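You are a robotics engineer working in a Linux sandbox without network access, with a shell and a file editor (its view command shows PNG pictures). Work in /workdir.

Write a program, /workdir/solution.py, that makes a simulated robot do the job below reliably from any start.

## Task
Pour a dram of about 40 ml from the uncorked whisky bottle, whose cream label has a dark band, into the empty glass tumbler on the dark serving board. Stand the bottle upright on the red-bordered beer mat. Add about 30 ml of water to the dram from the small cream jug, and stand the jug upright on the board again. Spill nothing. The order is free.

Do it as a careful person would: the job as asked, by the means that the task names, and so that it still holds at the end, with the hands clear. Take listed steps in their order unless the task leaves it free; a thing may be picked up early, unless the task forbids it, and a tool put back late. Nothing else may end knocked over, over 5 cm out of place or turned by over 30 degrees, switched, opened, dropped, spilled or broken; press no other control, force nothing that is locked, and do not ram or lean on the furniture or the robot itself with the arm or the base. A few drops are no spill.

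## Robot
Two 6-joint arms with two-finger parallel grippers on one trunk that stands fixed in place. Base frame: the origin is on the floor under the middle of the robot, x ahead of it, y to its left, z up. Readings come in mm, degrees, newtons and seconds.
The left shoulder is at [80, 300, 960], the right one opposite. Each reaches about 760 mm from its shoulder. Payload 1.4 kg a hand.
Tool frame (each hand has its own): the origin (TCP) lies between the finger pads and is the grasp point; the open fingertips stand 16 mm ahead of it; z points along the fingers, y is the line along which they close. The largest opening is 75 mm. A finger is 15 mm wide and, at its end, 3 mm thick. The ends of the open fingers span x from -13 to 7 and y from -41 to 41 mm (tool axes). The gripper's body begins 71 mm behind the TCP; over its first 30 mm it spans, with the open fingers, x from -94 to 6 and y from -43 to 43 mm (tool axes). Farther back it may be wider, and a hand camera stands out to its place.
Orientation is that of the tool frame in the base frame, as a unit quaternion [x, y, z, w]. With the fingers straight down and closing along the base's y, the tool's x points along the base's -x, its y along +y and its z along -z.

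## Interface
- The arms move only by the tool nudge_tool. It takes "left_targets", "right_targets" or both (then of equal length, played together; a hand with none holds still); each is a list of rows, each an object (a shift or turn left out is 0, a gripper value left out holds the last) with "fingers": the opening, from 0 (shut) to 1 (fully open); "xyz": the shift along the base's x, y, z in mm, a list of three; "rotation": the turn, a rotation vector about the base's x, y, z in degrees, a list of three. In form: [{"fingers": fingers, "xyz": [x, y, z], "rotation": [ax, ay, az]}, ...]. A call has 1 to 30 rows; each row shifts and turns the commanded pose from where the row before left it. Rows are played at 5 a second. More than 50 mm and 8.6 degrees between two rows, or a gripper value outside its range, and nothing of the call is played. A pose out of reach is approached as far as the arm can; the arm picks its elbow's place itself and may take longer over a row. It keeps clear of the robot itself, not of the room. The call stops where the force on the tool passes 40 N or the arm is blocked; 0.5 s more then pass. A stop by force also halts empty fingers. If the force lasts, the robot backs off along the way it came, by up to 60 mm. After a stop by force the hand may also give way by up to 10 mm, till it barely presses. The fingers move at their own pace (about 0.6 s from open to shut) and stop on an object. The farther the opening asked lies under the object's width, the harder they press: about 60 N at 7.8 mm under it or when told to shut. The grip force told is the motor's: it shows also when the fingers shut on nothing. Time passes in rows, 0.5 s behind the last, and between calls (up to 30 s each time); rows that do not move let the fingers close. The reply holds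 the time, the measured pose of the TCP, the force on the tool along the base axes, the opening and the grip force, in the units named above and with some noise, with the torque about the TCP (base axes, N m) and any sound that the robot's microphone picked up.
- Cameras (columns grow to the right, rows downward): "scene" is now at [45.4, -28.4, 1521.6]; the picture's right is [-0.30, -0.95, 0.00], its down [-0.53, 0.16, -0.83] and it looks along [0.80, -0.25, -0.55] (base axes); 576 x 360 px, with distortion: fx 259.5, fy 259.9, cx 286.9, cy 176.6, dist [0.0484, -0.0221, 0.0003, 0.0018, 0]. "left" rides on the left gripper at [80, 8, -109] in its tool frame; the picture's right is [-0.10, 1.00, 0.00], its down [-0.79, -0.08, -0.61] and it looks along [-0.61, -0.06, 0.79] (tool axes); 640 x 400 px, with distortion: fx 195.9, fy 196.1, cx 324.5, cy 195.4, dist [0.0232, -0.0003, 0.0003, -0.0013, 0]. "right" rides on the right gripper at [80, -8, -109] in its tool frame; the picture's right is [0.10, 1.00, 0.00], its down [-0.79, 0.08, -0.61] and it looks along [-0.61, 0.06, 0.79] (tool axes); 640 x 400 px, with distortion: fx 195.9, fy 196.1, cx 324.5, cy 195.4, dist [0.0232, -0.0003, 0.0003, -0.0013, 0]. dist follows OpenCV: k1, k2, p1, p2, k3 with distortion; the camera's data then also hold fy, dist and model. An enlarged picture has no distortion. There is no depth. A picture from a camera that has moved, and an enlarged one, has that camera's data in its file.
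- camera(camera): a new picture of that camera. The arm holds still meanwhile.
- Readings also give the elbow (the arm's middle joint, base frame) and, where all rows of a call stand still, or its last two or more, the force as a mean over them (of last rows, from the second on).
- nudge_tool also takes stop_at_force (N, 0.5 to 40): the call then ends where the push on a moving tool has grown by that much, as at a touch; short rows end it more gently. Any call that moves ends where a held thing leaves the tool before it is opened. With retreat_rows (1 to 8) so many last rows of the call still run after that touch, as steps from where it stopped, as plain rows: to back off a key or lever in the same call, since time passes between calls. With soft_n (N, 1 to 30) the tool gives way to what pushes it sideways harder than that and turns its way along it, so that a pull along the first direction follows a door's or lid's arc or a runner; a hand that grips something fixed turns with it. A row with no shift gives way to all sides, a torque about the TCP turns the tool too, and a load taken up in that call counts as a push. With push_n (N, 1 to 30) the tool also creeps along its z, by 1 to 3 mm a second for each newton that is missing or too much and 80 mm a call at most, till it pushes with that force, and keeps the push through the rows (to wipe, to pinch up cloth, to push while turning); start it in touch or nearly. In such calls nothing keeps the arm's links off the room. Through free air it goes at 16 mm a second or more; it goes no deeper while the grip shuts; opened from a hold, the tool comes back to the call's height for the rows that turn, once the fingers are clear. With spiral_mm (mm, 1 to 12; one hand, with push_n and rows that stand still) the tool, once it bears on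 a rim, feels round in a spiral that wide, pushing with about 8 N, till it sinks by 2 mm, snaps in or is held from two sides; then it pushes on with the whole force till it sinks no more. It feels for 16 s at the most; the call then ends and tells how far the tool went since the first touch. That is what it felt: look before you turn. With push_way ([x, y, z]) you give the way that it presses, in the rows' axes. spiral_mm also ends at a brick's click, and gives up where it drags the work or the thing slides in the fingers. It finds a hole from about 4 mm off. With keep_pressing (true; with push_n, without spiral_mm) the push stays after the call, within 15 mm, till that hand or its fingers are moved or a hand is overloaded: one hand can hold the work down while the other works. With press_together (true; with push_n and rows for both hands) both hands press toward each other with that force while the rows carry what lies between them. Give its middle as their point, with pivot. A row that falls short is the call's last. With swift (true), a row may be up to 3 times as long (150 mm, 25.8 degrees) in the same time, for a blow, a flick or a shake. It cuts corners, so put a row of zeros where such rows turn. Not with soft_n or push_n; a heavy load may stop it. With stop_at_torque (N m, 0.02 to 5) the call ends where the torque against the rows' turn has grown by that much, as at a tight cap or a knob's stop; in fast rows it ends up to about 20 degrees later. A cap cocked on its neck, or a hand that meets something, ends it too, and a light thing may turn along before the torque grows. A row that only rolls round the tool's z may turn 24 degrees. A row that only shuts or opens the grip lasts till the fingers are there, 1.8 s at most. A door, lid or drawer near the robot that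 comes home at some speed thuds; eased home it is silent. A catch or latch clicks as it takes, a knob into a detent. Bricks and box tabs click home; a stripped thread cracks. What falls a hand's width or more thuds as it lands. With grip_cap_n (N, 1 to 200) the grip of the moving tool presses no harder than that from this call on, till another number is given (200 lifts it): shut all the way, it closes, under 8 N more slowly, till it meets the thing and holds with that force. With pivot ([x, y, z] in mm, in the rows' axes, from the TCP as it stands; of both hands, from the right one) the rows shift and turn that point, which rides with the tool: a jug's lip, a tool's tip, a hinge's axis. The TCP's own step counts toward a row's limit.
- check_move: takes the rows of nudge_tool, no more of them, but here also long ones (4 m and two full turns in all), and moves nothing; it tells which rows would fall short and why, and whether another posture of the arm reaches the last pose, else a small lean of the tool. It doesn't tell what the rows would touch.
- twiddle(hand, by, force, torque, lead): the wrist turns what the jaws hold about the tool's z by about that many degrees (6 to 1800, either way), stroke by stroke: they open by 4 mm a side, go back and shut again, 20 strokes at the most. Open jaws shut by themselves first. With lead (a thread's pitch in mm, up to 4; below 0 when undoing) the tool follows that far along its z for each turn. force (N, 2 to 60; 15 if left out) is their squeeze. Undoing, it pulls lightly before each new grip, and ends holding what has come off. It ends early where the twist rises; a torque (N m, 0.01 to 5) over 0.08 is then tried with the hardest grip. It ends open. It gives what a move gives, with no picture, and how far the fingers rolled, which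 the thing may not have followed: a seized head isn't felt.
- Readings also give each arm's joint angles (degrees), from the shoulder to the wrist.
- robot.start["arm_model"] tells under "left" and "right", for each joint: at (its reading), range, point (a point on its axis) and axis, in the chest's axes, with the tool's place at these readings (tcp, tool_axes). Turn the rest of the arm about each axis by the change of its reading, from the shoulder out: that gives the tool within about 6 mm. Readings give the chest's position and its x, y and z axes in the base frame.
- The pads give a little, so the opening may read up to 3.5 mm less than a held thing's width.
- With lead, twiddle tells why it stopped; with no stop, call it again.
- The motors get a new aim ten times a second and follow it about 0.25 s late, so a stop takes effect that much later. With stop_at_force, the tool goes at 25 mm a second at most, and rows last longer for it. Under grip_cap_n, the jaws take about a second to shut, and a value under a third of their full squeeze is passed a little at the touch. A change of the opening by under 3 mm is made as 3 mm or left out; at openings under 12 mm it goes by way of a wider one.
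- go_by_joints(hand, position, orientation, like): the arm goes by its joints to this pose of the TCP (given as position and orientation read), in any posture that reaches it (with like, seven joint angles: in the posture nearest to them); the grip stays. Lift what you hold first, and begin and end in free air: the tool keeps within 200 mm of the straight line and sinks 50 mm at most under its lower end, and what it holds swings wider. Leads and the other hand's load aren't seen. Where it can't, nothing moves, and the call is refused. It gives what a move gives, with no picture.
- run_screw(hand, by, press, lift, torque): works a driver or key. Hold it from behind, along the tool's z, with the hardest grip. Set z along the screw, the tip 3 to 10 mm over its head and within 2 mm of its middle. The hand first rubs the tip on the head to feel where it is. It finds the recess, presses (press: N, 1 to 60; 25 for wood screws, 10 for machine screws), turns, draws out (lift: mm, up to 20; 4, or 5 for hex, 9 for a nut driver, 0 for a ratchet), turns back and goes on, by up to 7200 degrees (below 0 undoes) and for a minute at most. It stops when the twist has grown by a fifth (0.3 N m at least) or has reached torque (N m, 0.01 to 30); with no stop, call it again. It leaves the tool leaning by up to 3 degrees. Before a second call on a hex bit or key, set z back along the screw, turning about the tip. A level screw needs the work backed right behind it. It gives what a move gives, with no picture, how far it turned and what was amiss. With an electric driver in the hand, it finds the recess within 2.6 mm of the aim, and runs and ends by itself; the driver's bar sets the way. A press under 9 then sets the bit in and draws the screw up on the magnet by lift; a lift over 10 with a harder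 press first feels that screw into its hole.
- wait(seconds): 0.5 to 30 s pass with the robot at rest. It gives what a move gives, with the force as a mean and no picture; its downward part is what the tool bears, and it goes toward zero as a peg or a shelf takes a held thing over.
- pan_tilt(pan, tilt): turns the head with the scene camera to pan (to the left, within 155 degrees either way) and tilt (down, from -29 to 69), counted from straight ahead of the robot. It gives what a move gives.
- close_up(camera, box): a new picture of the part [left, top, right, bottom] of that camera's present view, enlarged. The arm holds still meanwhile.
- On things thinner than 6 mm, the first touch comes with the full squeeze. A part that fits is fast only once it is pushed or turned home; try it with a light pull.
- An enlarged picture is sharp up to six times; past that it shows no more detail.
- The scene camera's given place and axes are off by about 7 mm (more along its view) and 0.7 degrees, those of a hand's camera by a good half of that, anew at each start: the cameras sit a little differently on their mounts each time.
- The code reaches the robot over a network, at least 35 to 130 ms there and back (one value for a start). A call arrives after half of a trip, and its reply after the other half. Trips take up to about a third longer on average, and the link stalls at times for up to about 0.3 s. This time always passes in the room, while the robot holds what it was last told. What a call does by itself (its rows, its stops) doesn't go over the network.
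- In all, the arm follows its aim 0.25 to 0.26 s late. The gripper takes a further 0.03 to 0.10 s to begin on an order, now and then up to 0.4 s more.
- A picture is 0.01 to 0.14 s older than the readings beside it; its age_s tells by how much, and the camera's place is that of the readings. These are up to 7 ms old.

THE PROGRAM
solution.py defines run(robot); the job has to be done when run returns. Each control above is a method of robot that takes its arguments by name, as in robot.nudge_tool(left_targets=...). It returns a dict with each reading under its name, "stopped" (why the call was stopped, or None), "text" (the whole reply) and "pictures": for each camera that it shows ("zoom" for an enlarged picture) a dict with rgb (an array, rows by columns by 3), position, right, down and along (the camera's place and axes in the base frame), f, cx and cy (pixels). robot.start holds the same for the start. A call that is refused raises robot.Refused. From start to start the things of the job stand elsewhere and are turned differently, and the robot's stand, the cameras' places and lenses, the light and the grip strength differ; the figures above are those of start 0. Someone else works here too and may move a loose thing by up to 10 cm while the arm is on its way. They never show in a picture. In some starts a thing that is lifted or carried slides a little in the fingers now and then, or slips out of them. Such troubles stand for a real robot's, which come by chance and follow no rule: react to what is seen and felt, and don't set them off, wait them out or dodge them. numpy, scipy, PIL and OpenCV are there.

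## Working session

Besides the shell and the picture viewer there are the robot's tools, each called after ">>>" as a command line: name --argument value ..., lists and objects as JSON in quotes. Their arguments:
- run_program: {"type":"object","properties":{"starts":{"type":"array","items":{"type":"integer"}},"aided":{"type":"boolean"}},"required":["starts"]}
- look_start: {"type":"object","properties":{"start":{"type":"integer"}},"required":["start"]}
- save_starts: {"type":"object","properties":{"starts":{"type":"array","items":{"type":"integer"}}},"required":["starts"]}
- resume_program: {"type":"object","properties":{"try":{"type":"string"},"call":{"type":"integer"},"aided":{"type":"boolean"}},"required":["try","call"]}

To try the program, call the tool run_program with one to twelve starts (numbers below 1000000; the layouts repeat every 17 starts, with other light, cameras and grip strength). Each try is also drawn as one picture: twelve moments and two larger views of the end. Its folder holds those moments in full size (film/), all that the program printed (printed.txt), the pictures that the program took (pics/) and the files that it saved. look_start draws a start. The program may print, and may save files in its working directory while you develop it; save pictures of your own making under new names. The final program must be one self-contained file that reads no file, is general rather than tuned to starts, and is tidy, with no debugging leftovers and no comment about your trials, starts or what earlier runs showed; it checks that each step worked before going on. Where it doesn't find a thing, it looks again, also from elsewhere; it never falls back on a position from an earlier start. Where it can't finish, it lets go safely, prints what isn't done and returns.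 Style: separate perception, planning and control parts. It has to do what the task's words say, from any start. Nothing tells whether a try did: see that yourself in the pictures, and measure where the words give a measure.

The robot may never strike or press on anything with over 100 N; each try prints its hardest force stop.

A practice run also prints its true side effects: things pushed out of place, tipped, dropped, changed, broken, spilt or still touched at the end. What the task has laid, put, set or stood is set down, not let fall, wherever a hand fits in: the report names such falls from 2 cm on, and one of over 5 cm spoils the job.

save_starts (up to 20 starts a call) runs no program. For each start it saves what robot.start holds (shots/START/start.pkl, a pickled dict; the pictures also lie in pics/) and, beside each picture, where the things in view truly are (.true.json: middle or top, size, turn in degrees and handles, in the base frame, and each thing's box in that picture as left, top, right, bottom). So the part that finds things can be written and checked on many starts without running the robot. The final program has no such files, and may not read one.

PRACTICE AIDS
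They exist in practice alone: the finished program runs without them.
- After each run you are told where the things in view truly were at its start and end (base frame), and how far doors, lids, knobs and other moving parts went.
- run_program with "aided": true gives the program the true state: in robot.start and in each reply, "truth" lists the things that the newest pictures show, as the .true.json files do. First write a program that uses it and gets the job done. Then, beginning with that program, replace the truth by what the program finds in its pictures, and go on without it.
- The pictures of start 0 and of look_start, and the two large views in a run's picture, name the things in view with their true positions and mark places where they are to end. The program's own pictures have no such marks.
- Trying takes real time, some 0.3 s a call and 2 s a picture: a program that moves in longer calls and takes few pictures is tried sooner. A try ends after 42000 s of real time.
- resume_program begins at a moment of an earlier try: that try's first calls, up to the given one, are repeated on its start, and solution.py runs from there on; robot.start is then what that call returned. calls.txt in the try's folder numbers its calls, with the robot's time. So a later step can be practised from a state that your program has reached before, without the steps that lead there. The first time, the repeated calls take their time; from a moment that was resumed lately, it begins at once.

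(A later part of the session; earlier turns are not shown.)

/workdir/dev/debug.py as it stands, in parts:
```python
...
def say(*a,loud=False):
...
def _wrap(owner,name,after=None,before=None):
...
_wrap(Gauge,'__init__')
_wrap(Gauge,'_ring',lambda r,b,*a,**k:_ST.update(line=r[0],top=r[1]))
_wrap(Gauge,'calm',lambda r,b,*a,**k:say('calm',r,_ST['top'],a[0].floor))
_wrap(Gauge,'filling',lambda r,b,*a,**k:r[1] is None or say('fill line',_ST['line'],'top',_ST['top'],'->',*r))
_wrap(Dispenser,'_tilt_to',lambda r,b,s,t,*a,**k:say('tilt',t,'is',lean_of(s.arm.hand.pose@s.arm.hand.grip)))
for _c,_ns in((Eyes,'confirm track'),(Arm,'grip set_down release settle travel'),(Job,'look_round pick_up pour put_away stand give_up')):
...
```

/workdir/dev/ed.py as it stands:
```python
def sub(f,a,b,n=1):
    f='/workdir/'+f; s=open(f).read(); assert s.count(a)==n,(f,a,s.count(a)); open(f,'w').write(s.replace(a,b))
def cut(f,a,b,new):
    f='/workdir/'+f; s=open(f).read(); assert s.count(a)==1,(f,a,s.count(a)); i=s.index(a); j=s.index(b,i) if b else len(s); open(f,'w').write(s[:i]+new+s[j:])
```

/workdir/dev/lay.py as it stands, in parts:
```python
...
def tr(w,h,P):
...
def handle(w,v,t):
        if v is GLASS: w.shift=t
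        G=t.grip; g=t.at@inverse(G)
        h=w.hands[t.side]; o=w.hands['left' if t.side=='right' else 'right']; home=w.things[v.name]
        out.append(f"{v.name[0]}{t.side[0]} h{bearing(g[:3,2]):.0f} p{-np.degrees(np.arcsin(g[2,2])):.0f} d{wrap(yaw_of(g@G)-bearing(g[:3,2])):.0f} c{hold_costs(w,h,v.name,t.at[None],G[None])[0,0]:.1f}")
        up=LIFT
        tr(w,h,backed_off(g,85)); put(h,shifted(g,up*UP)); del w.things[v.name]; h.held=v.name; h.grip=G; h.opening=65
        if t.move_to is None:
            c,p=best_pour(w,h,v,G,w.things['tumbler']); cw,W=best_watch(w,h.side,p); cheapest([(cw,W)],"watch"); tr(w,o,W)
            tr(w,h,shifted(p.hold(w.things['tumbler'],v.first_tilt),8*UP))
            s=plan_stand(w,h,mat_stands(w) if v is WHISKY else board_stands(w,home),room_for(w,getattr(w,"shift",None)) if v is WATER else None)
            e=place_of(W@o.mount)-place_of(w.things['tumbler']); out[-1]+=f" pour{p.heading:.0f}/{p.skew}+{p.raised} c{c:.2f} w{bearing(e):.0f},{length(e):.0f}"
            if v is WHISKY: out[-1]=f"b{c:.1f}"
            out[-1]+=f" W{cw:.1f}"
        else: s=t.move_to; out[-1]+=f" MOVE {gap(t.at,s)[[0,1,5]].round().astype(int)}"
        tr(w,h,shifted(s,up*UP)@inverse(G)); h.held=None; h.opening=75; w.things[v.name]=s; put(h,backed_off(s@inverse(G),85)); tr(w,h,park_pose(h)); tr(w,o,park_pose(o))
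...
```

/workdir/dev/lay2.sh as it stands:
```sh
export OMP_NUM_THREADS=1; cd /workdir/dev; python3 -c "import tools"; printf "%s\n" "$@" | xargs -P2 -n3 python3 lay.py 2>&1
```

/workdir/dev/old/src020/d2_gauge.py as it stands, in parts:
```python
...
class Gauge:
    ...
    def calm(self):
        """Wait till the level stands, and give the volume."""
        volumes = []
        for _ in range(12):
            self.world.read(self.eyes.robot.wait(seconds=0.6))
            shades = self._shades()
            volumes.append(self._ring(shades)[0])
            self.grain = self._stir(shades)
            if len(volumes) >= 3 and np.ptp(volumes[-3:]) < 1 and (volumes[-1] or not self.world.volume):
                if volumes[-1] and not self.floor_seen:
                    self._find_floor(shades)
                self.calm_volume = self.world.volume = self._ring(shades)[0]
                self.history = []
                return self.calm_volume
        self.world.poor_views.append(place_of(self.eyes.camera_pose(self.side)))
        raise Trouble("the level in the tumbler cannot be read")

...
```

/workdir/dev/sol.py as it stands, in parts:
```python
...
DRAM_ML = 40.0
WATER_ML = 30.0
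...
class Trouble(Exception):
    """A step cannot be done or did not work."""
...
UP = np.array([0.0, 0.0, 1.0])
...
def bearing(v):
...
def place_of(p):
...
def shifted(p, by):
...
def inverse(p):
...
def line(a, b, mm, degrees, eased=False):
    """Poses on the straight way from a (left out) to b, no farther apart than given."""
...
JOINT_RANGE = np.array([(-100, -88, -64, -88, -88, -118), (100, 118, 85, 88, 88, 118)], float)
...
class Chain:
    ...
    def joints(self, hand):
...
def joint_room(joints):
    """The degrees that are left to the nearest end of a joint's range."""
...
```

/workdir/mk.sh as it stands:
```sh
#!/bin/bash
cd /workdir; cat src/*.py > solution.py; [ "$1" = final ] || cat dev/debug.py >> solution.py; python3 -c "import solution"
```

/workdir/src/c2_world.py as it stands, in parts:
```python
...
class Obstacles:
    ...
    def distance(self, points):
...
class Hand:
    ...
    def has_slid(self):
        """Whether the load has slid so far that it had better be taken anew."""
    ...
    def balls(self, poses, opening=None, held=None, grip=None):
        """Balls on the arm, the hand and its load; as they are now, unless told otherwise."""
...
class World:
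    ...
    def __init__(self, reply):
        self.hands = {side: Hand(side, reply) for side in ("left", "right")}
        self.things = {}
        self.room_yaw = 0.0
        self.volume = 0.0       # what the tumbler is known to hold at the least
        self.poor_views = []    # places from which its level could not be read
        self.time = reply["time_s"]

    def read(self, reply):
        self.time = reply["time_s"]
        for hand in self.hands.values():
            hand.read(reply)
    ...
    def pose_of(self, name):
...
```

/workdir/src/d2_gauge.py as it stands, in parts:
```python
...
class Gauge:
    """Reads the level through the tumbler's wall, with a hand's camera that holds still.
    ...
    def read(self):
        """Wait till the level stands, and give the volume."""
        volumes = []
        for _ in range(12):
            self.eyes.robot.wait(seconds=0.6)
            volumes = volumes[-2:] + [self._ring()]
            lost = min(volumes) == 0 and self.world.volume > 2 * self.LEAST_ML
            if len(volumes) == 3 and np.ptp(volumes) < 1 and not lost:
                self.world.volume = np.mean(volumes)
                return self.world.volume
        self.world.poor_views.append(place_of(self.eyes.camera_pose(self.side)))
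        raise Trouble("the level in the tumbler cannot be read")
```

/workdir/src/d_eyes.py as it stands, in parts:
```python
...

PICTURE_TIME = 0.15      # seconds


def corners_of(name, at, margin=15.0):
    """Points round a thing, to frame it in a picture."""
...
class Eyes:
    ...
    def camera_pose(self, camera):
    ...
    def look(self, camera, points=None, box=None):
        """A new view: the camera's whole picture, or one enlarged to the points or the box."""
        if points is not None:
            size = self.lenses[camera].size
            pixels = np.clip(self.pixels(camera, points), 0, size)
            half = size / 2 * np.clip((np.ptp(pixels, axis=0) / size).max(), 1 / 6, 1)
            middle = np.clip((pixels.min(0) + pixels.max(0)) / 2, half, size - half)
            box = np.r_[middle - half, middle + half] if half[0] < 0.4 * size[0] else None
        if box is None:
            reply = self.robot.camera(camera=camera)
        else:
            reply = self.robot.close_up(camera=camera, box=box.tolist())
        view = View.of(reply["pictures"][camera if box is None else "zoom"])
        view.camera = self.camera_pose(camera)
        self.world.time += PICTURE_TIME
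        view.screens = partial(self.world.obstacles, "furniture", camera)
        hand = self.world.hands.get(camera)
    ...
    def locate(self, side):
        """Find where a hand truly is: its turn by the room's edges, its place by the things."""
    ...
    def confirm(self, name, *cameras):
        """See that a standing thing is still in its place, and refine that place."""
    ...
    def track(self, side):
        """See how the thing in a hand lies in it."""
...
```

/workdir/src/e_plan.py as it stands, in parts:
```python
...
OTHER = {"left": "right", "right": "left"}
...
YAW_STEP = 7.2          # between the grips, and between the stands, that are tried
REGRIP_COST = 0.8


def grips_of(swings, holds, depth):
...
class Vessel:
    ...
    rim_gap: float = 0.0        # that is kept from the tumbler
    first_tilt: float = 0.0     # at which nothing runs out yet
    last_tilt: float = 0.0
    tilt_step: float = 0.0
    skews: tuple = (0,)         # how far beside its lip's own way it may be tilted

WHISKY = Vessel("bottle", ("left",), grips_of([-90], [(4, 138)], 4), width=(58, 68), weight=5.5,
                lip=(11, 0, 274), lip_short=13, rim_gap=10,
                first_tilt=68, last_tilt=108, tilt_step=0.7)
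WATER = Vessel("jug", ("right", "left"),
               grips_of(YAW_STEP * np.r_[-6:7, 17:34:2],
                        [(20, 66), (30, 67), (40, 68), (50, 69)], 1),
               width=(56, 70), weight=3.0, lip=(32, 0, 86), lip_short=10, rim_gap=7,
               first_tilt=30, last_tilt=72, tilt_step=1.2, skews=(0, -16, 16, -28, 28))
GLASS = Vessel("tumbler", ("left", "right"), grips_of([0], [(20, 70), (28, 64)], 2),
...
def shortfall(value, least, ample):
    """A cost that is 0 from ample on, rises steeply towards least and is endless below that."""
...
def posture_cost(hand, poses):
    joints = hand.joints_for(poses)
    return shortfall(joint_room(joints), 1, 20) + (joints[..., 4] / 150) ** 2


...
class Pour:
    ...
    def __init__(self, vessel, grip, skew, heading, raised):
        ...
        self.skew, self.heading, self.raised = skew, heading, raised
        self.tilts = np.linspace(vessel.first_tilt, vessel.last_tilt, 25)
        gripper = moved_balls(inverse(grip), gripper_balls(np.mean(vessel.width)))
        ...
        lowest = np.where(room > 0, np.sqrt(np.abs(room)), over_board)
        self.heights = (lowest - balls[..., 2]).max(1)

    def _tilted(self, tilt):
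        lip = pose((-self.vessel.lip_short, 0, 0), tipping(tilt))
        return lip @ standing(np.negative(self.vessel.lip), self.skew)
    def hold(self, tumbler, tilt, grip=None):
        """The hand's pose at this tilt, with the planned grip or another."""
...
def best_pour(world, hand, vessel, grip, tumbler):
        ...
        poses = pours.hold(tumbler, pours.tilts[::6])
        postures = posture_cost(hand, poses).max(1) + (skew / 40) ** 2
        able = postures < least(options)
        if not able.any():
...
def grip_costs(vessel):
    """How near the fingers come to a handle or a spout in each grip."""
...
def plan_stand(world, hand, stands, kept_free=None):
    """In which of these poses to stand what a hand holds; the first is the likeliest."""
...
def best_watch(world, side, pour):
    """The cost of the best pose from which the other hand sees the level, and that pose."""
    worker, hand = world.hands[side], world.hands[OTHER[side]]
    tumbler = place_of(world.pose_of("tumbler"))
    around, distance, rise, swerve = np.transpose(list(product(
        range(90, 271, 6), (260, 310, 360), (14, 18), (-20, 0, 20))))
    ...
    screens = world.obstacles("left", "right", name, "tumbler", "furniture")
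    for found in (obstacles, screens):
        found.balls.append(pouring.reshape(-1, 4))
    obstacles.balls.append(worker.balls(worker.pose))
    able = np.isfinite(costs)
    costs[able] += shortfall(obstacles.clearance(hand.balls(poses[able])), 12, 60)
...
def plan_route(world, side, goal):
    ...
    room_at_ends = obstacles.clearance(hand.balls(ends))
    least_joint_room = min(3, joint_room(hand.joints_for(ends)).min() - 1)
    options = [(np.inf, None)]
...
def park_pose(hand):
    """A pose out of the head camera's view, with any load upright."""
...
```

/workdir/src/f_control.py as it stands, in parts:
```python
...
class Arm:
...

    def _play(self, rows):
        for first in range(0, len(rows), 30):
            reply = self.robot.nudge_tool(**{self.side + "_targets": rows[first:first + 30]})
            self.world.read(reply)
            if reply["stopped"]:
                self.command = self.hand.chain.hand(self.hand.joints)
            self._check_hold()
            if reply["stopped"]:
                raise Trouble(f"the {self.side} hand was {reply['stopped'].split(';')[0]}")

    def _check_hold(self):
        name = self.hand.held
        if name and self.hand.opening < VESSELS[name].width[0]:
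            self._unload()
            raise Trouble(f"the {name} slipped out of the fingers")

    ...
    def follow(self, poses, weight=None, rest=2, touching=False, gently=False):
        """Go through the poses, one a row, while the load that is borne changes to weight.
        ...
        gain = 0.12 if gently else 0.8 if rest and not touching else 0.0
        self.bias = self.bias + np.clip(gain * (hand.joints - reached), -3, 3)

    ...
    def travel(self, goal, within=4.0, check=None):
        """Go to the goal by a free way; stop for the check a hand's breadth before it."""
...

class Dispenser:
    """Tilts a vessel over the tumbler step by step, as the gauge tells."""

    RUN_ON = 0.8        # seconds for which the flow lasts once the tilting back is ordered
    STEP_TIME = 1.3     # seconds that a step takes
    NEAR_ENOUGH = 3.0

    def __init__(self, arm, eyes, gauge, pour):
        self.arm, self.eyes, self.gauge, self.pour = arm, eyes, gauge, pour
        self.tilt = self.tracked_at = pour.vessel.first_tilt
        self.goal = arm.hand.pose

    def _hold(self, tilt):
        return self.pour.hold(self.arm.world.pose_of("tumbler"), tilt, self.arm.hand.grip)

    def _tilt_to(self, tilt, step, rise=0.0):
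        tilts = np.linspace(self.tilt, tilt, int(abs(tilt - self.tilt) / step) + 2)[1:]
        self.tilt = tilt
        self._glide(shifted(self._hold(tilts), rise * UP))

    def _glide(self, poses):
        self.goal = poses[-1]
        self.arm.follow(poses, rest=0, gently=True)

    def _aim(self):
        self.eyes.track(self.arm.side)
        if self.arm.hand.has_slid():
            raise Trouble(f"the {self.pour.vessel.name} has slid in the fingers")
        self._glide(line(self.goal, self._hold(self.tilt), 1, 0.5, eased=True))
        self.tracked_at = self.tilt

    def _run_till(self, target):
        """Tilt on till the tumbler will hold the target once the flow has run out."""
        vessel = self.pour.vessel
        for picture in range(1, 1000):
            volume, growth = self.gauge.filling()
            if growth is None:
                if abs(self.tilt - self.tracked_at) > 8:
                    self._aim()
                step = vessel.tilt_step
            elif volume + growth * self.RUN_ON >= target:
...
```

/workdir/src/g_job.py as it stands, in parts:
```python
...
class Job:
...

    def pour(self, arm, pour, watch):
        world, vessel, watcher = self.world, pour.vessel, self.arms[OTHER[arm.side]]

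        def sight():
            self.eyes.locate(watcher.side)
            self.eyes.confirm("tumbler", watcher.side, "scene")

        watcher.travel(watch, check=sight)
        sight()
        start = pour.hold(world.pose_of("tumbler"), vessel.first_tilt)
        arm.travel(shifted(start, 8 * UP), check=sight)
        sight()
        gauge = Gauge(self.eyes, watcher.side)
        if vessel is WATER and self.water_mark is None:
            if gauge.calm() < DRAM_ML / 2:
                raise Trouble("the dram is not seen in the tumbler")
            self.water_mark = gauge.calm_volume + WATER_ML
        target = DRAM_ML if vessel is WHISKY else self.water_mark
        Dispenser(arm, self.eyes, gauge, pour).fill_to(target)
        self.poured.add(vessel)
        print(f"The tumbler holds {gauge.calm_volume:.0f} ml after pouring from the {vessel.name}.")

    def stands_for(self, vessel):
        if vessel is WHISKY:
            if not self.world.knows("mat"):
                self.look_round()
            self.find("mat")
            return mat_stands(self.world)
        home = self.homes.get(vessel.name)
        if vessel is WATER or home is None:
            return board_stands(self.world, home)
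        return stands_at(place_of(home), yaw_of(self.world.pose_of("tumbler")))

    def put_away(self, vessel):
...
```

```bash
cd /workdir/dev; for s in 75 78 112 126 129; do echo == $s; grep -B1 " tilt " ../runs/022_start$s/trace.txt | grep follow | sed -E 's/.*(miss \[[^]]*\]).*/\1/' | awk '{printf "%s %s",$0,(NR%2?"":"\n")}'; echo; done | head -40; for s in 58 61; do grep -B1 " tilt " ../runs/020_start$s/trace.txt | grep follow | sed -E 's/.*(miss \[[^]]*\] bias \[[^]]*\]).*/\1/' | awk 'NR%8==1' | head -7; done; grep -h "fit bottle" ../runs/020_start58/trace.txt | awk '$1!=p {print; p=$1}' | cut -c1-80
```

```text
== 75
miss [ 0.   0.4 -5.  -0.1  0.7 -0.1] miss [-0.8 -0.2  1.5 -0.2 -0.1 -0.2] 
miss [-1.7 -0.5  1.4  0.   0.4 -0.2] miss [-1.6 -0.7  0.8 -0.3  0.2 -0.2] 
miss [-1.2  0.1  6.1  0.2 -0.1 -0. ] miss [-2.1 -0.2  3.4  0.1  0.2 -0.2] 
miss [ 1.3  1.5 -2.6  0.6  0.2 -0.1] miss [-0.6  0.5  5.   0.5 -0.1  0.1] 
miss [ 0.2  1.8  2.4  1.  -0.5 -0. ] miss [ 1.5  1.1 -2.4  0.6  0.1  0.2] 
miss [ 0.6 -1.  -0.6 -0.2  0.2 -0. ] 
== 78
miss [-0.3 -0.2  1.2  0.5 -0.1 -0. ] miss [-0.3  1.3 -0.   0.5 -0.   0.1] 
miss [ 1.7 -0.1 -3.8 -0.4  0.2 -0.2] miss [-0.5  0.8  1.1  0.2 -0.   0.4] 
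miss [ 1.2 -0.3 -3.4 -0.2  0.3 -0.2] miss [ 0.1  0.6  2.6  0.3 -0.1  0.3] 
miss [ 2.1 -0.5 -1.1 -0.3 -0.  -0.3] miss [-0.9  0.5  4.3  0.2 -0.4  0.4] 
miss [ 1.8 -0.7  0.3 -0.6 -0.3 -0.4] miss [ 1.5 -0.3  0.2 -0.3 -0.4 -0.4] 
miss [ 1.7 -0.2  0.7 -0.  -0.3 -0.3] 
== 112
miss [ 2.3  1.9 -3.9  0.1  0.4  0.3] miss [ 1.4  1.6 -0.7  0.3  0.2  0.4] 
miss [-0.6 -0.5 -1.3 -0.1  0.4 -0.2] miss [-0.9 -0.2  0.8  0.   0.4  0.2] 
miss [-0.1 -0.8 -3.  -0.2  0.5 -0.1] miss [0.1 0.8 2.5 0.4 0.1 0.3] 
miss [ 2.7 -0.8 -3.  -0.3 -0.1 -0.2] miss [-1.6  0.6  5.5  0.5 -0.3  0.1] 
miss [ 2.1  0.3  1.1 -0.2 -0.6  0. ] miss [ 2.1  0.1 -0.3 -0.4 -0.5 -0.1] 
miss [ 0.8 -0.1  2.7  0.2 -0.2 -0.3] 
== 126
miss [ 1.2  1.1 -3.  -0.4  0.3  0.1] miss [ 1.4  0.9 -3.8  0.   0.2  0.3] 
miss [-0.9 -0.1  1.7  0.3  0.2  0.3] miss [ 0.   0.4 -2.1 -0.2  0.3 -0.2] 
miss [-1.4  0.3  1.3  0.3 -0.1  0.2] miss [ 0.5  0.2 -0.8 -0.1  0.   0.2] 
miss [-1.   0.8  0.9  0.6  0.3  0.2] miss [ 0.8  0.7  0.7 -0.  -0.2  0.4] 
miss [-0.9  2.1  3.7  0.5 -0.3  0.5] miss [-0.7  0.7  3.6  0.6 -0.4  0.5] 
miss [ 1.7 -0.   4.7  0.6 -0.7 -0.1] 
== 129
miss [ 0.5  0.6  0.1  0.1  0.2 -0.2] miss [-0.1  0.2 -0.6  0.4 -0.2  0.3] 
miss [ 3.  -1.4 -3.2 -0.1  0.2 -0.4] miss [ 0.5 -0.1  0.   0.1 -0.2  0.2] 
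miss [ 2.4 -1.5 -5.3 -0.6  0.7 -0.4] miss [-1.   0.6  2.5  0.3 -0.1  0.1] 
miss [ 0.6 -0.4 -1.4 -0.3 -0.1 -0.4] miss [-1.5 -1.2  2.7  0.5 -0.4  0.1] 
miss [ 2.3 -2.   1.2 -0.3 -0.2 -0.4] miss [ 2.3 -1.1  0.  -0.5 -0.2 -0.1] 
miss [ 2.1  0.5  1.1 -0.2 -0.3 -0.1] 
miss [ 1.   0.4  0.5 -0.2 -0.3  0.1] bias [-0.  -0.4 -0.1  0.1  0.1 -0.4]
miss [ 0.5 -0.1 -2.3 -0.1  0.   0.1] bias [ 0.1 -0.3 -0.1 -0.2  0.2 -0.4]
miss [ 0.9 -0.7 -0.8 -0.1  0.2 -0.2] bias [ 0.1 -0.1 -0.1 -0.4  0.1 -0.5]
miss [-0.9 -2.1 -2.2  0.1 -0.  -0.3] bias [ 0.1  0.2 -0.2 -0.4 -0.1 -0.5]
miss [-0.1 -1.1  1.8  0.3 -0.4  0.1] bias [-0.   0.4 -0.2 -0.3 -0.1 -0.4]
miss [ 0.1  0.4  0.   0.2 -0.2  0.1] bias [-0.1  0.4 -0.3 -0.2  0.1 -0.3]
miss [-0.6  2.3 -7.4  0.5  0.5 -0.2] bias [-0.   0.2 -0.1 -0.5  0.1 -0.1]
miss [ 0.3 -1.2 -0.6  0.1  0.1 -0.4] bias [-0.  -0.2 -0.2 -0.5 -0.1 -0.4]
miss [-0.7 -0.7 -2.5 -0.1  0.2 -0.2] bias [ 0.1 -0.2 -0.1 -0.5 -0.3 -0.5]
miss [ 0.4 -1.2 -3.   0.3  0.4 -0.1] bias [ 0.1 -0.  -0.2 -0.4 -0.4 -0.6]
miss [-1.4 -0.5  1.4 -0.  -0.1 -0.1] bias [ 0.1  0.2 -0.3 -0.1 -0.4 -0.7]
miss [ 0.3 -0.5 -4.1  0.1  0.4  0.1] bias [ 0.   0.2 -0.3 -0.  -0.4 -0.6]
miss [ 0.9  0.2 -2.9  0.4  0.1  0. ] bias [-0.   0.6 -0.3 -0.2 -0.3 -0.5]
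miss [-2.5  1.5  8.6 -0.3 -1.3  0.2] bias [ 0.1  0.6 -0.3 -0.4 -0.4 -0.4]
 14   20.1 fit bottle [-0.1 -0.3  0.   0.   0.   0. ] score 0.58 [('l', 0.6, 1.0
 17   23.2 fit bottle [-0.7  0.1  0.   0.   0.   0. ] score 0.57 [('l', 0.57, 0.
 22   29.1 fit bottle [0.  0.2 0.  0.  0.  0. ] score 0.53 [('l', 0.53, 0.59)] d
 32   40.5 fit bottle [ 0.8 -0.6  0.3 -0.2  0.3 -7.7] score 0.57 [('s', 0.62, 0.
 54   58.9 fit bottle [ 3.4 -0.4 -2.9  2.4  2.4 -1.8] score 0.57 [('s', 0.62, 0.
 90   85.9 fit bottle [-2.6 -5.2 -0.2  0.7  0.9 -0.1] score 0.49 [('s', 0.62, 0.
119  107.4 fit bottle [-0.3  1.5  1.7  3.6  4.7 -0.3] score 0.49 [('s', 0.59, 0.
148  127.7 fit bottle [ 0.6 -1.8 -2.3  1.2  1.7 -0.2] score 0.45 [('s', 0.55, 0.
212  170.0 fit bottle [ -0.9   2.3 -10.1  -0.4   0.8   2. ] score 0.58 [('s', 0.
```

```bash
cd /workdir/dev; python3 - <<'E'
from ed import *
f='src/e_plan.py'
sub(f,'''    first_tilt: float = 0.0     # at which nothing runs out yet
    last_tilt: float = 0.0
    tilt_step: float = 0.0
''','''    tilts: tuple = None         # from one at which nothing runs out yet
    outflow: tuple = None       # the most that can have run out by each of these tilts
''')
sub(f,'''                first_tilt=68, last_tilt=108, tilt_step=0.7)''','''                tilts=(68, 80, 94, 97, 101, 108), outflow=(0, 80, 340, 385, 420, 450))''')
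sub(f,'''lip_short=10, rim_gap=7,
               first_tilt=30, last_tilt=72, tilt_step=1.2, skews=(0, -16, 16, -28, 28))''','''lip_short=9, rim_gap=9,
               tilts=(30, 48, 66, 78), outflow=(0, 55, 130, 175), skews=(0, -8, 8, -16, 16))''')
sub(f,"np.linspace(vessel.first_tilt, vessel.last_tilt, 25)","np.linspace(vessel.tilts[0], vessel.tilts[-1], 25)")
sub(f,'''        self.heights = (lowest - balls[..., 2]).max(1)
''','''        self.heights = (lowest - balls[..., 2]).max(1)
        fingers = Obstacles(balls=[balls[0, -len(gripper):]])
        self.finger_gap = fingers.distance(np.array([-vessel.lip_short, 0, 0]))
''')
sub(f,'''        postures = posture_cost(hand, poses).max(1) + (skew / 40) ** 2
''','''        postures = (posture_cost(hand, poses).max(1) + (skew / 40) ** 2
                    + shortfall(pours.finger_gap, 13.5, 21))
''')
sub(f,'''    return shortfall(joint_room(joints), 1, 20) + (joints[..., 4] / 150) ** 2
''','''    stretch = shortfall(joints[..., 2] - JOINT_RANGE[0, 2], 5, 24)
    return shortfall(joint_room(joints), 2, 20) + stretch + (joints[..., 4] / 150) ** 2
''')
sub(f,'''REGRIP_COST = 0.8
''','''REGRIP_COST = 0.8
ARM_ROOM = np.array([0, 0, 0, 10.0])    # added to the balls of one arm when the other moves
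''')
sub(f,'''    for found in (obstacles, screens):
        found.balls.append(pouring.reshape(-1, 4))
    obstacles.balls.append(worker.balls(worker.pose))
''','''    screens.balls.append(pouring.reshape(-1, 4))
    obstacles.balls.append(np.vstack([*pouring, worker.balls(worker.pose)]) + ARM_ROOM)
''')
sub(f,'''    hand = world.hands[side]
    start, obstacles = hand.pose, world.obstacles(side, hand.held)
''','''    hand, other = world.hands[side], world.hands[OTHER[side]]
    start, obstacles = hand.pose, world.obstacles("left", "right", hand.held)
    obstacles.balls.append(other.balls(other.pose) + ARM_ROOM)
''')
sub(f,"least_joint_room = min(3,","least_joint_room = min(5,")
f='src/f_control.py'
sub(f,'''    def _play(self, rows):
        for first in range(0, len(rows), 30):
            reply = self.robot.nudge_tool(**{self.side + "_targets": rows[first:first + 30]})
            self.world.read(reply)
            if reply["stopped"]:
                self.command = self.hand.chain.hand(self.hand.joints)
            self._check_hold()
            if reply["stopped"]:
                raise Trouble(f"the {self.side} hand was {reply['stopped'].split(';')[0]}")
''','''    def _play(self, rows):
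        hand = self.hand
        for first in range(0, len(rows), 30):
            reply = self.robot.nudge_tool(**{self.side + "_targets": rows[first:first + 30]})
            self.world.read(reply)
            if reply["stopped"]:
                self.command = hand.chain.hand(hand.joints)
                self._check_hold()
                raise Trouble(f"the {self.side} hand was {reply['stopped'].split(';')[0]}")
            if any("out of reach" in reading for reading in reply):
                sag = hand.weight * hand.sag(hand.joints)
                self.command = hand.chain.hand(hand.joints - sag - self.bias)
                raise Trouble(f"the {self.side} hand's way was out of reach")
            self._check_hold()
''')
sub(f,"self.bias = self.bias + np.clip(gain * (hand.joints - reached), -3, 3)","self.bias = np.clip(self.bias + gain * (hand.joints - reached), -3, 3)")
s=open('/workdir/'+f).read(); s=s[:s.index('class Dispenser')]+'''class Dispenser:
    """Pours in brisk tips, as a trickle would scatter, and reads the gauge after each.

    A tip goes only so much farther than the last as can let out what is still lacking.
    """

    NEAR_ENOUGH = 2.5
    TIP_BACK = 6.0

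    def __init__(self, arm, eyes, gauge, pour):
        self.arm, self.eyes, self.gauge, self.pour = arm, eyes, gauge, pour
        self.tilt, self.aimed_at = pour.tilts[0], 0.0
        self.goal = arm.hand.pose

    def _hold(self, tilt):
        return self.pour.hold(self.arm.world.pose_of("tumbler"), tilt, self.arm.hand.grip)

    def _glide(self, poses, rest=0):
        self.goal = poses[-1]
        self.arm.follow(poses, rest=rest, gently=True)

    def _tilt_to(self, tilt, rows, rest=0, rise=0.0):
        tilts = np.linspace(self.tilt, tilt, rows + 1)[1:]
        self.tilt = tilt
        self._glide(shifted(self._hold(tilts), rise * UP), rest)

    def _aim(self):
        self.eyes.track(self.arm.side)
        if self.arm.hand.has_slid():
            raise Trouble(f"the {self.pour.vessel.name} has slid in the fingers")
        self._glide(line(self.goal, self._hold(self.tilt), 2, 1, eased=True))
        self.aimed_at = self.tilt

    def fill_to(self, target):
        """Pour till the tumbler holds the target; the vessel ends tilted back in any case."""
        vessel, offered = self.pour.vessel, 0.0
        volume = at_first = self.gauge.read()
        try:
            while volume < target - self.NEAR_ENOUGH:
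                if offered >= vessel.outflow[-1]:
                    raise Trouble(f"no more comes out of the {vessel.name}")
                if volume < at_first + 2 and self.tilt > self.aimed_at + 5:
                    self._aim()
                offered += target - volume
                self._tilt_to(np.interp(offered, vessel.outflow, vessel.tilts), 8, rest=4)
                self._tilt_to(max(self.tilt - self.TIP_BACK, vessel.tilts[0]), 3, rise=2)
                volume = self.gauge.read()
        finally:
            if self.arm.hand.held:
                self._tilt_to(vessel.tilts[0], 12, rise=8)


'''
open('/workdir/'+f,'w').write(s)
f='src/g_job.py'
cut(f,"    def pour(self, arm, pour, watch):","    def stands_for",'''    def pour(self, arm, pour, watch):
        world, vessel, watcher = self.world, pour.vessel, self.arms[OTHER[arm.side]]

        def sight():
            self.eyes.locate(watcher.side)
            self.eyes.confirm("tumbler", watcher.side, "scene")

        try:
            watcher.travel(watch, check=sight)
            sight()
            start = pour.hold(world.pose_of("tumbler"), pour.tilts[0])
            arm.travel(shifted(start, 8 * UP), check=sight)
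            sight()
            gauge = Gauge(self.eyes, watcher.side)
            Dispenser(arm, self.eyes, gauge, pour).fill_to(self.mark_for(vessel, gauge))
        except Trouble:
            if arm.hand.held:
                world.poor_views.append(place_of(watch @ watcher.hand.mount))
            raise
        self.poured.add(vessel)
        print(f"The tumbler holds {world.volume:.0f} ml after pouring from the {vessel.name}.")
        watcher.travel(park_pose(watcher.hand), within=25)

    def mark_for(self, vessel, gauge):
        """The volume that the tumbler is to be filled to."""
        if vessel is WATER and self.water_mark is None:
            dram = gauge.read()
            if dram < DRAM_ML / 2:
                raise Trouble("the dram is not seen in the tumbler")
            self.water_mark = dram + WATER_ML
        return DRAM_ML if vessel is WHISKY else self.water_mark

''')
f='src/d2_gauge.py'
sub(f,"        self.world.poor_views.append(place_of(self.eyes.camera_pose(self.side)))\n","")
sub(f,"            self.eyes.robot.wait(seconds=0.6)\n","            self.world.read(self.eyes.robot.wait(seconds=0.6))\n")
f='src/c2_world.py'
sub(f,'''        self.volume = 0.0       # what the tumbler is known to hold at the least
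        self.poor_views = []    # places from which its level could not be read
        self.time = reply["time_s"]

    def read(self, reply):
        self.time = reply["time_s"]
''','''        self.volume = 0.0       # what the tumbler was last seen to hold
        self.poor_views = []    # places from which a pour was watched that did not work

    def read(self, reply):
''')
f='src/d_eyes.py'
sub(f,'''PICTURE_TIME = 0.15      # seconds


''','')
sub(f,"        self.world.time += PICTURE_TIME\n","")
f='dev/debug.py'
cut(f,"_wrap(Gauge,'_ring'","_wrap(Dispenser","""_wrap(Gauge,'_edges',lambda r,b,s,v:_ST.update(top=(r[0]+np.clip(r[0],0,maximum_filter1d(np.abs(r[1]),11)/2))[s.volumes>7].max()))
_wrap(Gauge,'_ring',lambda r,b,*a,**k:say('ring',r,_ST['top']))
_wrap(Gauge,'read',lambda r,b,*a,**k:say('calm',r,_ST['top']))
""")
sub(f,"            snd=","            for k in r:\n                if 'out of reach' in k: say('SHORT',str(r[k])[:110],loud=True)\n            snd=")
sub('dev/lay.py','v.first_tilt','v.tilts[0]')
sub('dev/lay.py',"            s=plan_stand(w,h,","            tr(w,o,park_pose(o)); s=plan_stand(w,h,")
sub('dev/lay.py',"+{p.raised} c","+{p.raised} g{p.finger_gap:.0f} c")
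E
cd ..; ./mk.sh; python3 dev/names.py; time bash dev/lay2.sh 0 1 2 3 4 5 6 7 8 9 10 11 12 13 14 15 16 | cut -c1-330
```

```text
unused defs ['wrap'] long []
attrs ['Refused', 'add', 'as_matrix', 'as_rotvec', 'close_up', 'default_rng', 'detect', 'from_matrix', 'from_quat', 'inv', 'join', 'multivariate_normal', 'norm', 'nudge_tool', 'outer', 'pan_tilt', 'solve', 'split', 'uniform', 'wait']
3 | b0.4 W0.1 | tr h0 p28 d0 c0.0 MOVE [-113  -27    0] | jr h15 p30 d29 c0.0 pour96/-8+0 g22 c0.34 w132,326 W0.1 | tr h0 p28 d0 c0.0 MOVE [113  27   0] | 27s
4 | b0.4 W0.0 | jr h22 p20 d29 c0.0 pour96/-16+0 g19 c0.49 w144,326 W0.1 | 8s
5 | b0.3 W0.0 | jr h54 p40 d36 c0.5 MOVE [ 39 -32 -54] | jr h7 p20 d29 c0.0 MOVE [ 64 -32 -22] | tr h24 p28 d0 c0.0 MOVE [-23 -74   0] | jr h-14 p20 d29 c0.7 pour102/-16+0 g19 c0.54 w144,326 W0.1 | tr h24 p28 d0 c0.0 MOVE [23 74  0] | 67s
0 | b0.4 W0.0 | jr h10 p20 d-122 c1.4 MOVE [-18  18 -32] | jr h22 p40 d-166 c0.1 MOVE [  0   0 -72] | jr h22 p40 d122 c0.1 MOVE [  0   0 -72] | jr h29 p50 d43 c0.4 MOVE [  0   0 -43] | jr h7 p20 d22 c0.0 pour96/-16+0 g23 c0.48 w138,326 W0.1 | 135s
6 | b0.4 W0.1 | jr h1 p20 d-137 c0.0 MOVE [  3 118  78] | jl h-72 p20 d14 c0.1 MOVE [   9 -128   29] | tl h-32 p20 d0 c0.1 MOVE [-122  -83    0] | jr h-0 p20 d-29 c0.1 pour306/16+0 g19 c0.54 w96,326 W0.4 | tl h-32 p20 d0 c0.0 MOVE [122  83   0] | 56s
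1 | b0.4 W0.0 | jr h47 p50 d36 c0.0 MOVE [  6  -1 -47] | jr h7 p20 d29 c0.0 pour96/-16+0 g19 c0.66 w138,326 W0.1 | 24s
2 | b0.3 W0.0 | jr h40 p50 d43 c0.4 MOVE [-11  -6 -33] | jr h22 p20 d29 c0.0 pour114/-16+0 g19 c0.49 w144,326 W0.1 | 23s
7 | b0.4 W0.0 | tr h4 p28 d0 c0.0 MOVE [-18   7   0] | jr h-59 p30 d-36 c0.3 pour300/8+0 g18 c0.50 w156,378 W0.4 | 44s
8 | b0.4 W0.0 | jr h-22 p20 d-29 c0.1 pour306/16+0 g19 c0.48 w102,326 W0.6 | 22s
9 | b0.4 W0.1 | jr h58 p50 d36 c0.0 MOVE [  9 -32 -44] | tr h32 p28 d0 c0.0 MOVE [-33  -6   0] | jr h22 p20 d29 c0.0 pour114/-16+0 g19 c0.53 w150,326 W0.1 | 44s
10 | b0.3 W0.0 | tr h20 p28 d0 c0.0 MOVE [-29 -17   0] | jr h11 p20 d29 c0.0 pour96/-16+0 g19 c0.48 w138,326 W0.1 | 14s
12 | jr h79 p30 d29 c0.2 MOVE [  26 -131  -65] | b0.5 W0.1 | tr h4 p20 d0 c0.4 MOVE [-144  -47    0] | jr h14 p20 d29 c0.0 pour102/-8+0 g24 c0.34 w138,326 W0.1 | tr h4 p20 d0 c0.0 MOVE [144  47   0] | 31s
11 FAIL b0.3 W0.0 there is no free way to bring the jug to the tumbler [70, 62, 1347, 1128]
15 | b0.4 W0.0 | jr h39 p50 d43 c0.0 MOVE [ -1   9 -46] | jr h14 p20 d22 c0.0 pour102/-16+0 g23 c0.46 w138,326 W0.1 | 18s
13 | b0.4 W0.1 | jr h59 p40 d36 c0.4 MOVE [ 41 -29 -59] | tl h-32 p28 d0 c0.0 MOVE [-29 -17   0] | jr h7 p20 d29 c0.0 pour114/-16+0 g19 c0.52 w150,326 W0.1 | 45s
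14 FAIL b0.4 W0.1 there is no free way to bring the jug to the tumbler [70, 62, 1347, 1128]
16 | b0.3 W0.0 | jr h-24 p30 d-151 c0.6 MOVE [-66  33 -12] | jr h22 p50 d151 c0.0 MOVE [  0   0 -29] | jr h22 p40 d122 c0.0 MOVE [ -2  32 -50] | jr h50 p50 d43 c0.3 MOVE [  2 -32 -50] | tl h-32 p28 d0 c0.0 MOVE [-15 -28   0] | jr h14 p20 d29 c0.0 pour108/-16+0 g19 c0.48 w144,326 W0.1 | 125s
real	6m46.971s
user	9m18.746s
sys	0m50.252s
```

```bash
cd /workdir/dev; python3 - <<'E'
from ed import *
f='src/e_plan.py'
sub(f,"(40, 68), (50, 69)], 1),","(40, 68), (50, 69)], -4),")
sub(f,"outflow=(0, 55, 130, 175), skews=(0, -8, 8, -16, 16))","outflow=(0, 55, 130, 175),\n               skews=(0, -10, 10, -18, 18, -26, 26))")
sub(f,"shortfall(pours.finger_gap, 13.5, 21)","shortfall(pours.finger_gap, 11, 24)")
sub(f,'''        postures = (posture_cost(hand, poses).max(1) + (skew / 40) ** 2
''','''        postures = ((posture_cost(hand, poses) * (1, 1, 1, 1, 0.3)).max(1) + (skew / 50) ** 2
''')
E
python3 - <<'E'
from tools import *
print([(round(float(-bearing(inverse(g)[:3,2]))),round(float(-np.degrees(np.arcsin(inverse(g)[2,2])))),round(float(c),2)) for g,c in zip(WATER.grips,grip_costs(WATER)) if np.isfinite(c) and 25<=-bearing(inverse(g)[:3,2])])
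E
time bash lay2.sh 0 1 2 3 4 5 6 7 8 9 10 11 12 13 14 15 16 | cut -c1-330
```

```text
[(29, 20, 0.16), (29, 30, 0.0), (29, 40, 0.0), (29, 50, 0.0), (36, 30, 0.37), (36, 40, 0.0), (36, 50, 0.0), (43, 40, 0.36), (43, 50, 0.0), (122, 20, 0.55), (122, 30, 0.64), (122, 40, 0.56), (122, 50, 0.63), (137, 20, 0.07), (137, 30, 0.07), (137, 40, 0.07), (137, 50, 0.07), (151, 20, 0.0), (151, 30, 0.0), (151, 40, 0.0), (151, 50, 0.0), (166, 20, 0.0), (166, 30, 0.0), (166, 40, 0.0), (166, 50, 0.0), (180, 20, 0.0), (180, 30, 0.0), (180, 40, 0.0), (180, 50, 0.0)]
3 | b0.2 W0.1 | tr h0 p28 d0 c0.0 MOVE [-113  -27    0] | jr h15 p30 d29 c0.0 pour96/-10+0 g24 c0.32 w132,326 W0.1 | tr h0 p28 d0 c0.0 MOVE [113  27   0] | 31s
4 | b0.2 W0.0 | jr h22 p30 d29 c0.0 pour102/-18+0 g20 c0.58 w132,326 W0.1 | 8s
5 | b0.2 W0.0 | jr h54 p40 d36 c0.4 MOVE [  7 -32 -47] | tl h-32 p28 d0 c0.0 MOVE [-23 -16   0] | jr h14 p20 d29 c0.0 pour108/-26+0 g18 c0.73 w138,326 W0.1 | 46s
0 | b0.2 W0.0 | jr h10 p40 d-122 c1.6 MOVE [-18  18 -46] | jr h22 p50 d-180 c0.1 MOVE [  0   0 -58] | jr h22 p40 d122 c0.1 MOVE [  0   0 -72] | jr h29 p50 d43 c0.5 MOVE [  0   0 -43] | jr h7 p20 d22 c0.0 pour90/-18+0 g25 c0.41 w138,326 W0.1 | 161s
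1 | b0.2 W0.0 | jr h40 p50 d43 c0.0 MOVE [  6  -1 -47] | jr h14 p20 d22 c0.0 pour90/-26+0 g21 c0.58 w132,326 W0.1 | 22s
6 | b0.2 W0.1 | jr h15 p20 d-151 c0.0 MOVE [  7  54 -37] | jr h36 p40 d151 c0.0 MOVE [  0   0 -50] | jl h-14 p20 d151 c0.0 MOVE [  0   0 -58] | tl h-32 p20 d0 c0.1 MOVE [-127  -14    0] | jr h50 p20 d29 c0.2 pour114/-26+0 g18 c0.73 w144,326 W0.1 | tl h-32 p20 d0 c0.0 MOVE [127  14   0] | 123s
2 | b0.2 W0.0 | jr h40 p50 d43 c0.5 MOVE [-11  -6 -40] | jr h22 p20 d22 c0.0 pour108/-26+0 g21 c0.57 w144,326 W0.1 | 34s
7 | b0.2 W0.0 | jr h-59 p30 d-36 c0.4 pour288/18+0 g16 c0.80 w162,378 W0.3 | 36s
8 | b0.2 W0.0 | jr h-22 p20 d-29 c0.1 pour312/18+0 g22 c0.42 w102,326 W0.4 | 11s
9 | b0.2 W0.1 | jr h51 p50 d43 c0.0 MOVE [  9 -32 -51] | tr h32 p28 d0 c0.0 MOVE [-33  -6   0] | jr h22 p20 d22 c0.0 pour108/-26+0 g21 c0.57 w144,326 W0.1 | 63s
10 | b0.2 W0.0 | jr h11 p20 d29 c0.0 pour90/-26+0 g18 c0.89 w144,378 W0.1 | 8s
12 | jr h79 p30 d29 c0.3 MOVE [  26 -131  -65] | b0.2 W0.1 | tr h4 p20 d0 c0.4 MOVE [-144  -47    0] | jr h14 p30 d29 c0.0 pour108/-18+0 g20 c0.48 w132,326 W0.1 | tr h4 p20 d0 c0.0 MOVE [144  47   0] | 40s
13 | b0.2 W0.1 | jr h52 p50 d43 c0.0 MOVE [ 10 -32 -45] | jr h22 p20 d29 c0.0 pour108/-26+0 g18 c0.97 w138,326 W0.1 | 43s
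11 | b0.2 W0.0 | jr h54 p40 d43 c0.3 MOVE [ 10 -32 -47] | tl h-28 p28 d0 c0.0 MOVE [ -5 -27   0] | jr h22 p20 d29 c0.0 pour108/-26+0 g18 c0.77 w138,326 W0.1 | 63s
15 | b0.2 W0.0 | jr h39 p50 d43 c0.0 MOVE [ -1   9 -46] | jr h14 p20 d22 c0.0 pour96/-18+0 g25 c0.42 w138,326 W0.1 | 21s
14 | b0.2 W0.1 | jr h49 p40 d43 c0.8 MOVE [  8  -8 -49] | tr h20 p20 d0 c0.5 MOVE [-85 -45   0] | jr h14 p20 d29 c0.0 pour102/-26+0 g18 c0.73 w132,326 W0.1 | tr h24 p20 d0 c0.0 MOVE [85 45  0] | 54s
16 | b0.2 W0.0 | jr h-24 p30 d-151 c0.5 MOVE [-66  33  45] | jr h-7 p20 d-122 c0.1 MOVE [ 0  0 36] | jl h-65 p20 d-29 c1.9 pour252/26+0 g18 c0.75 w-150,378 W0.1 | 125s
real	8m19.225s
user	11m6.560s
sys	0m59.216s
```

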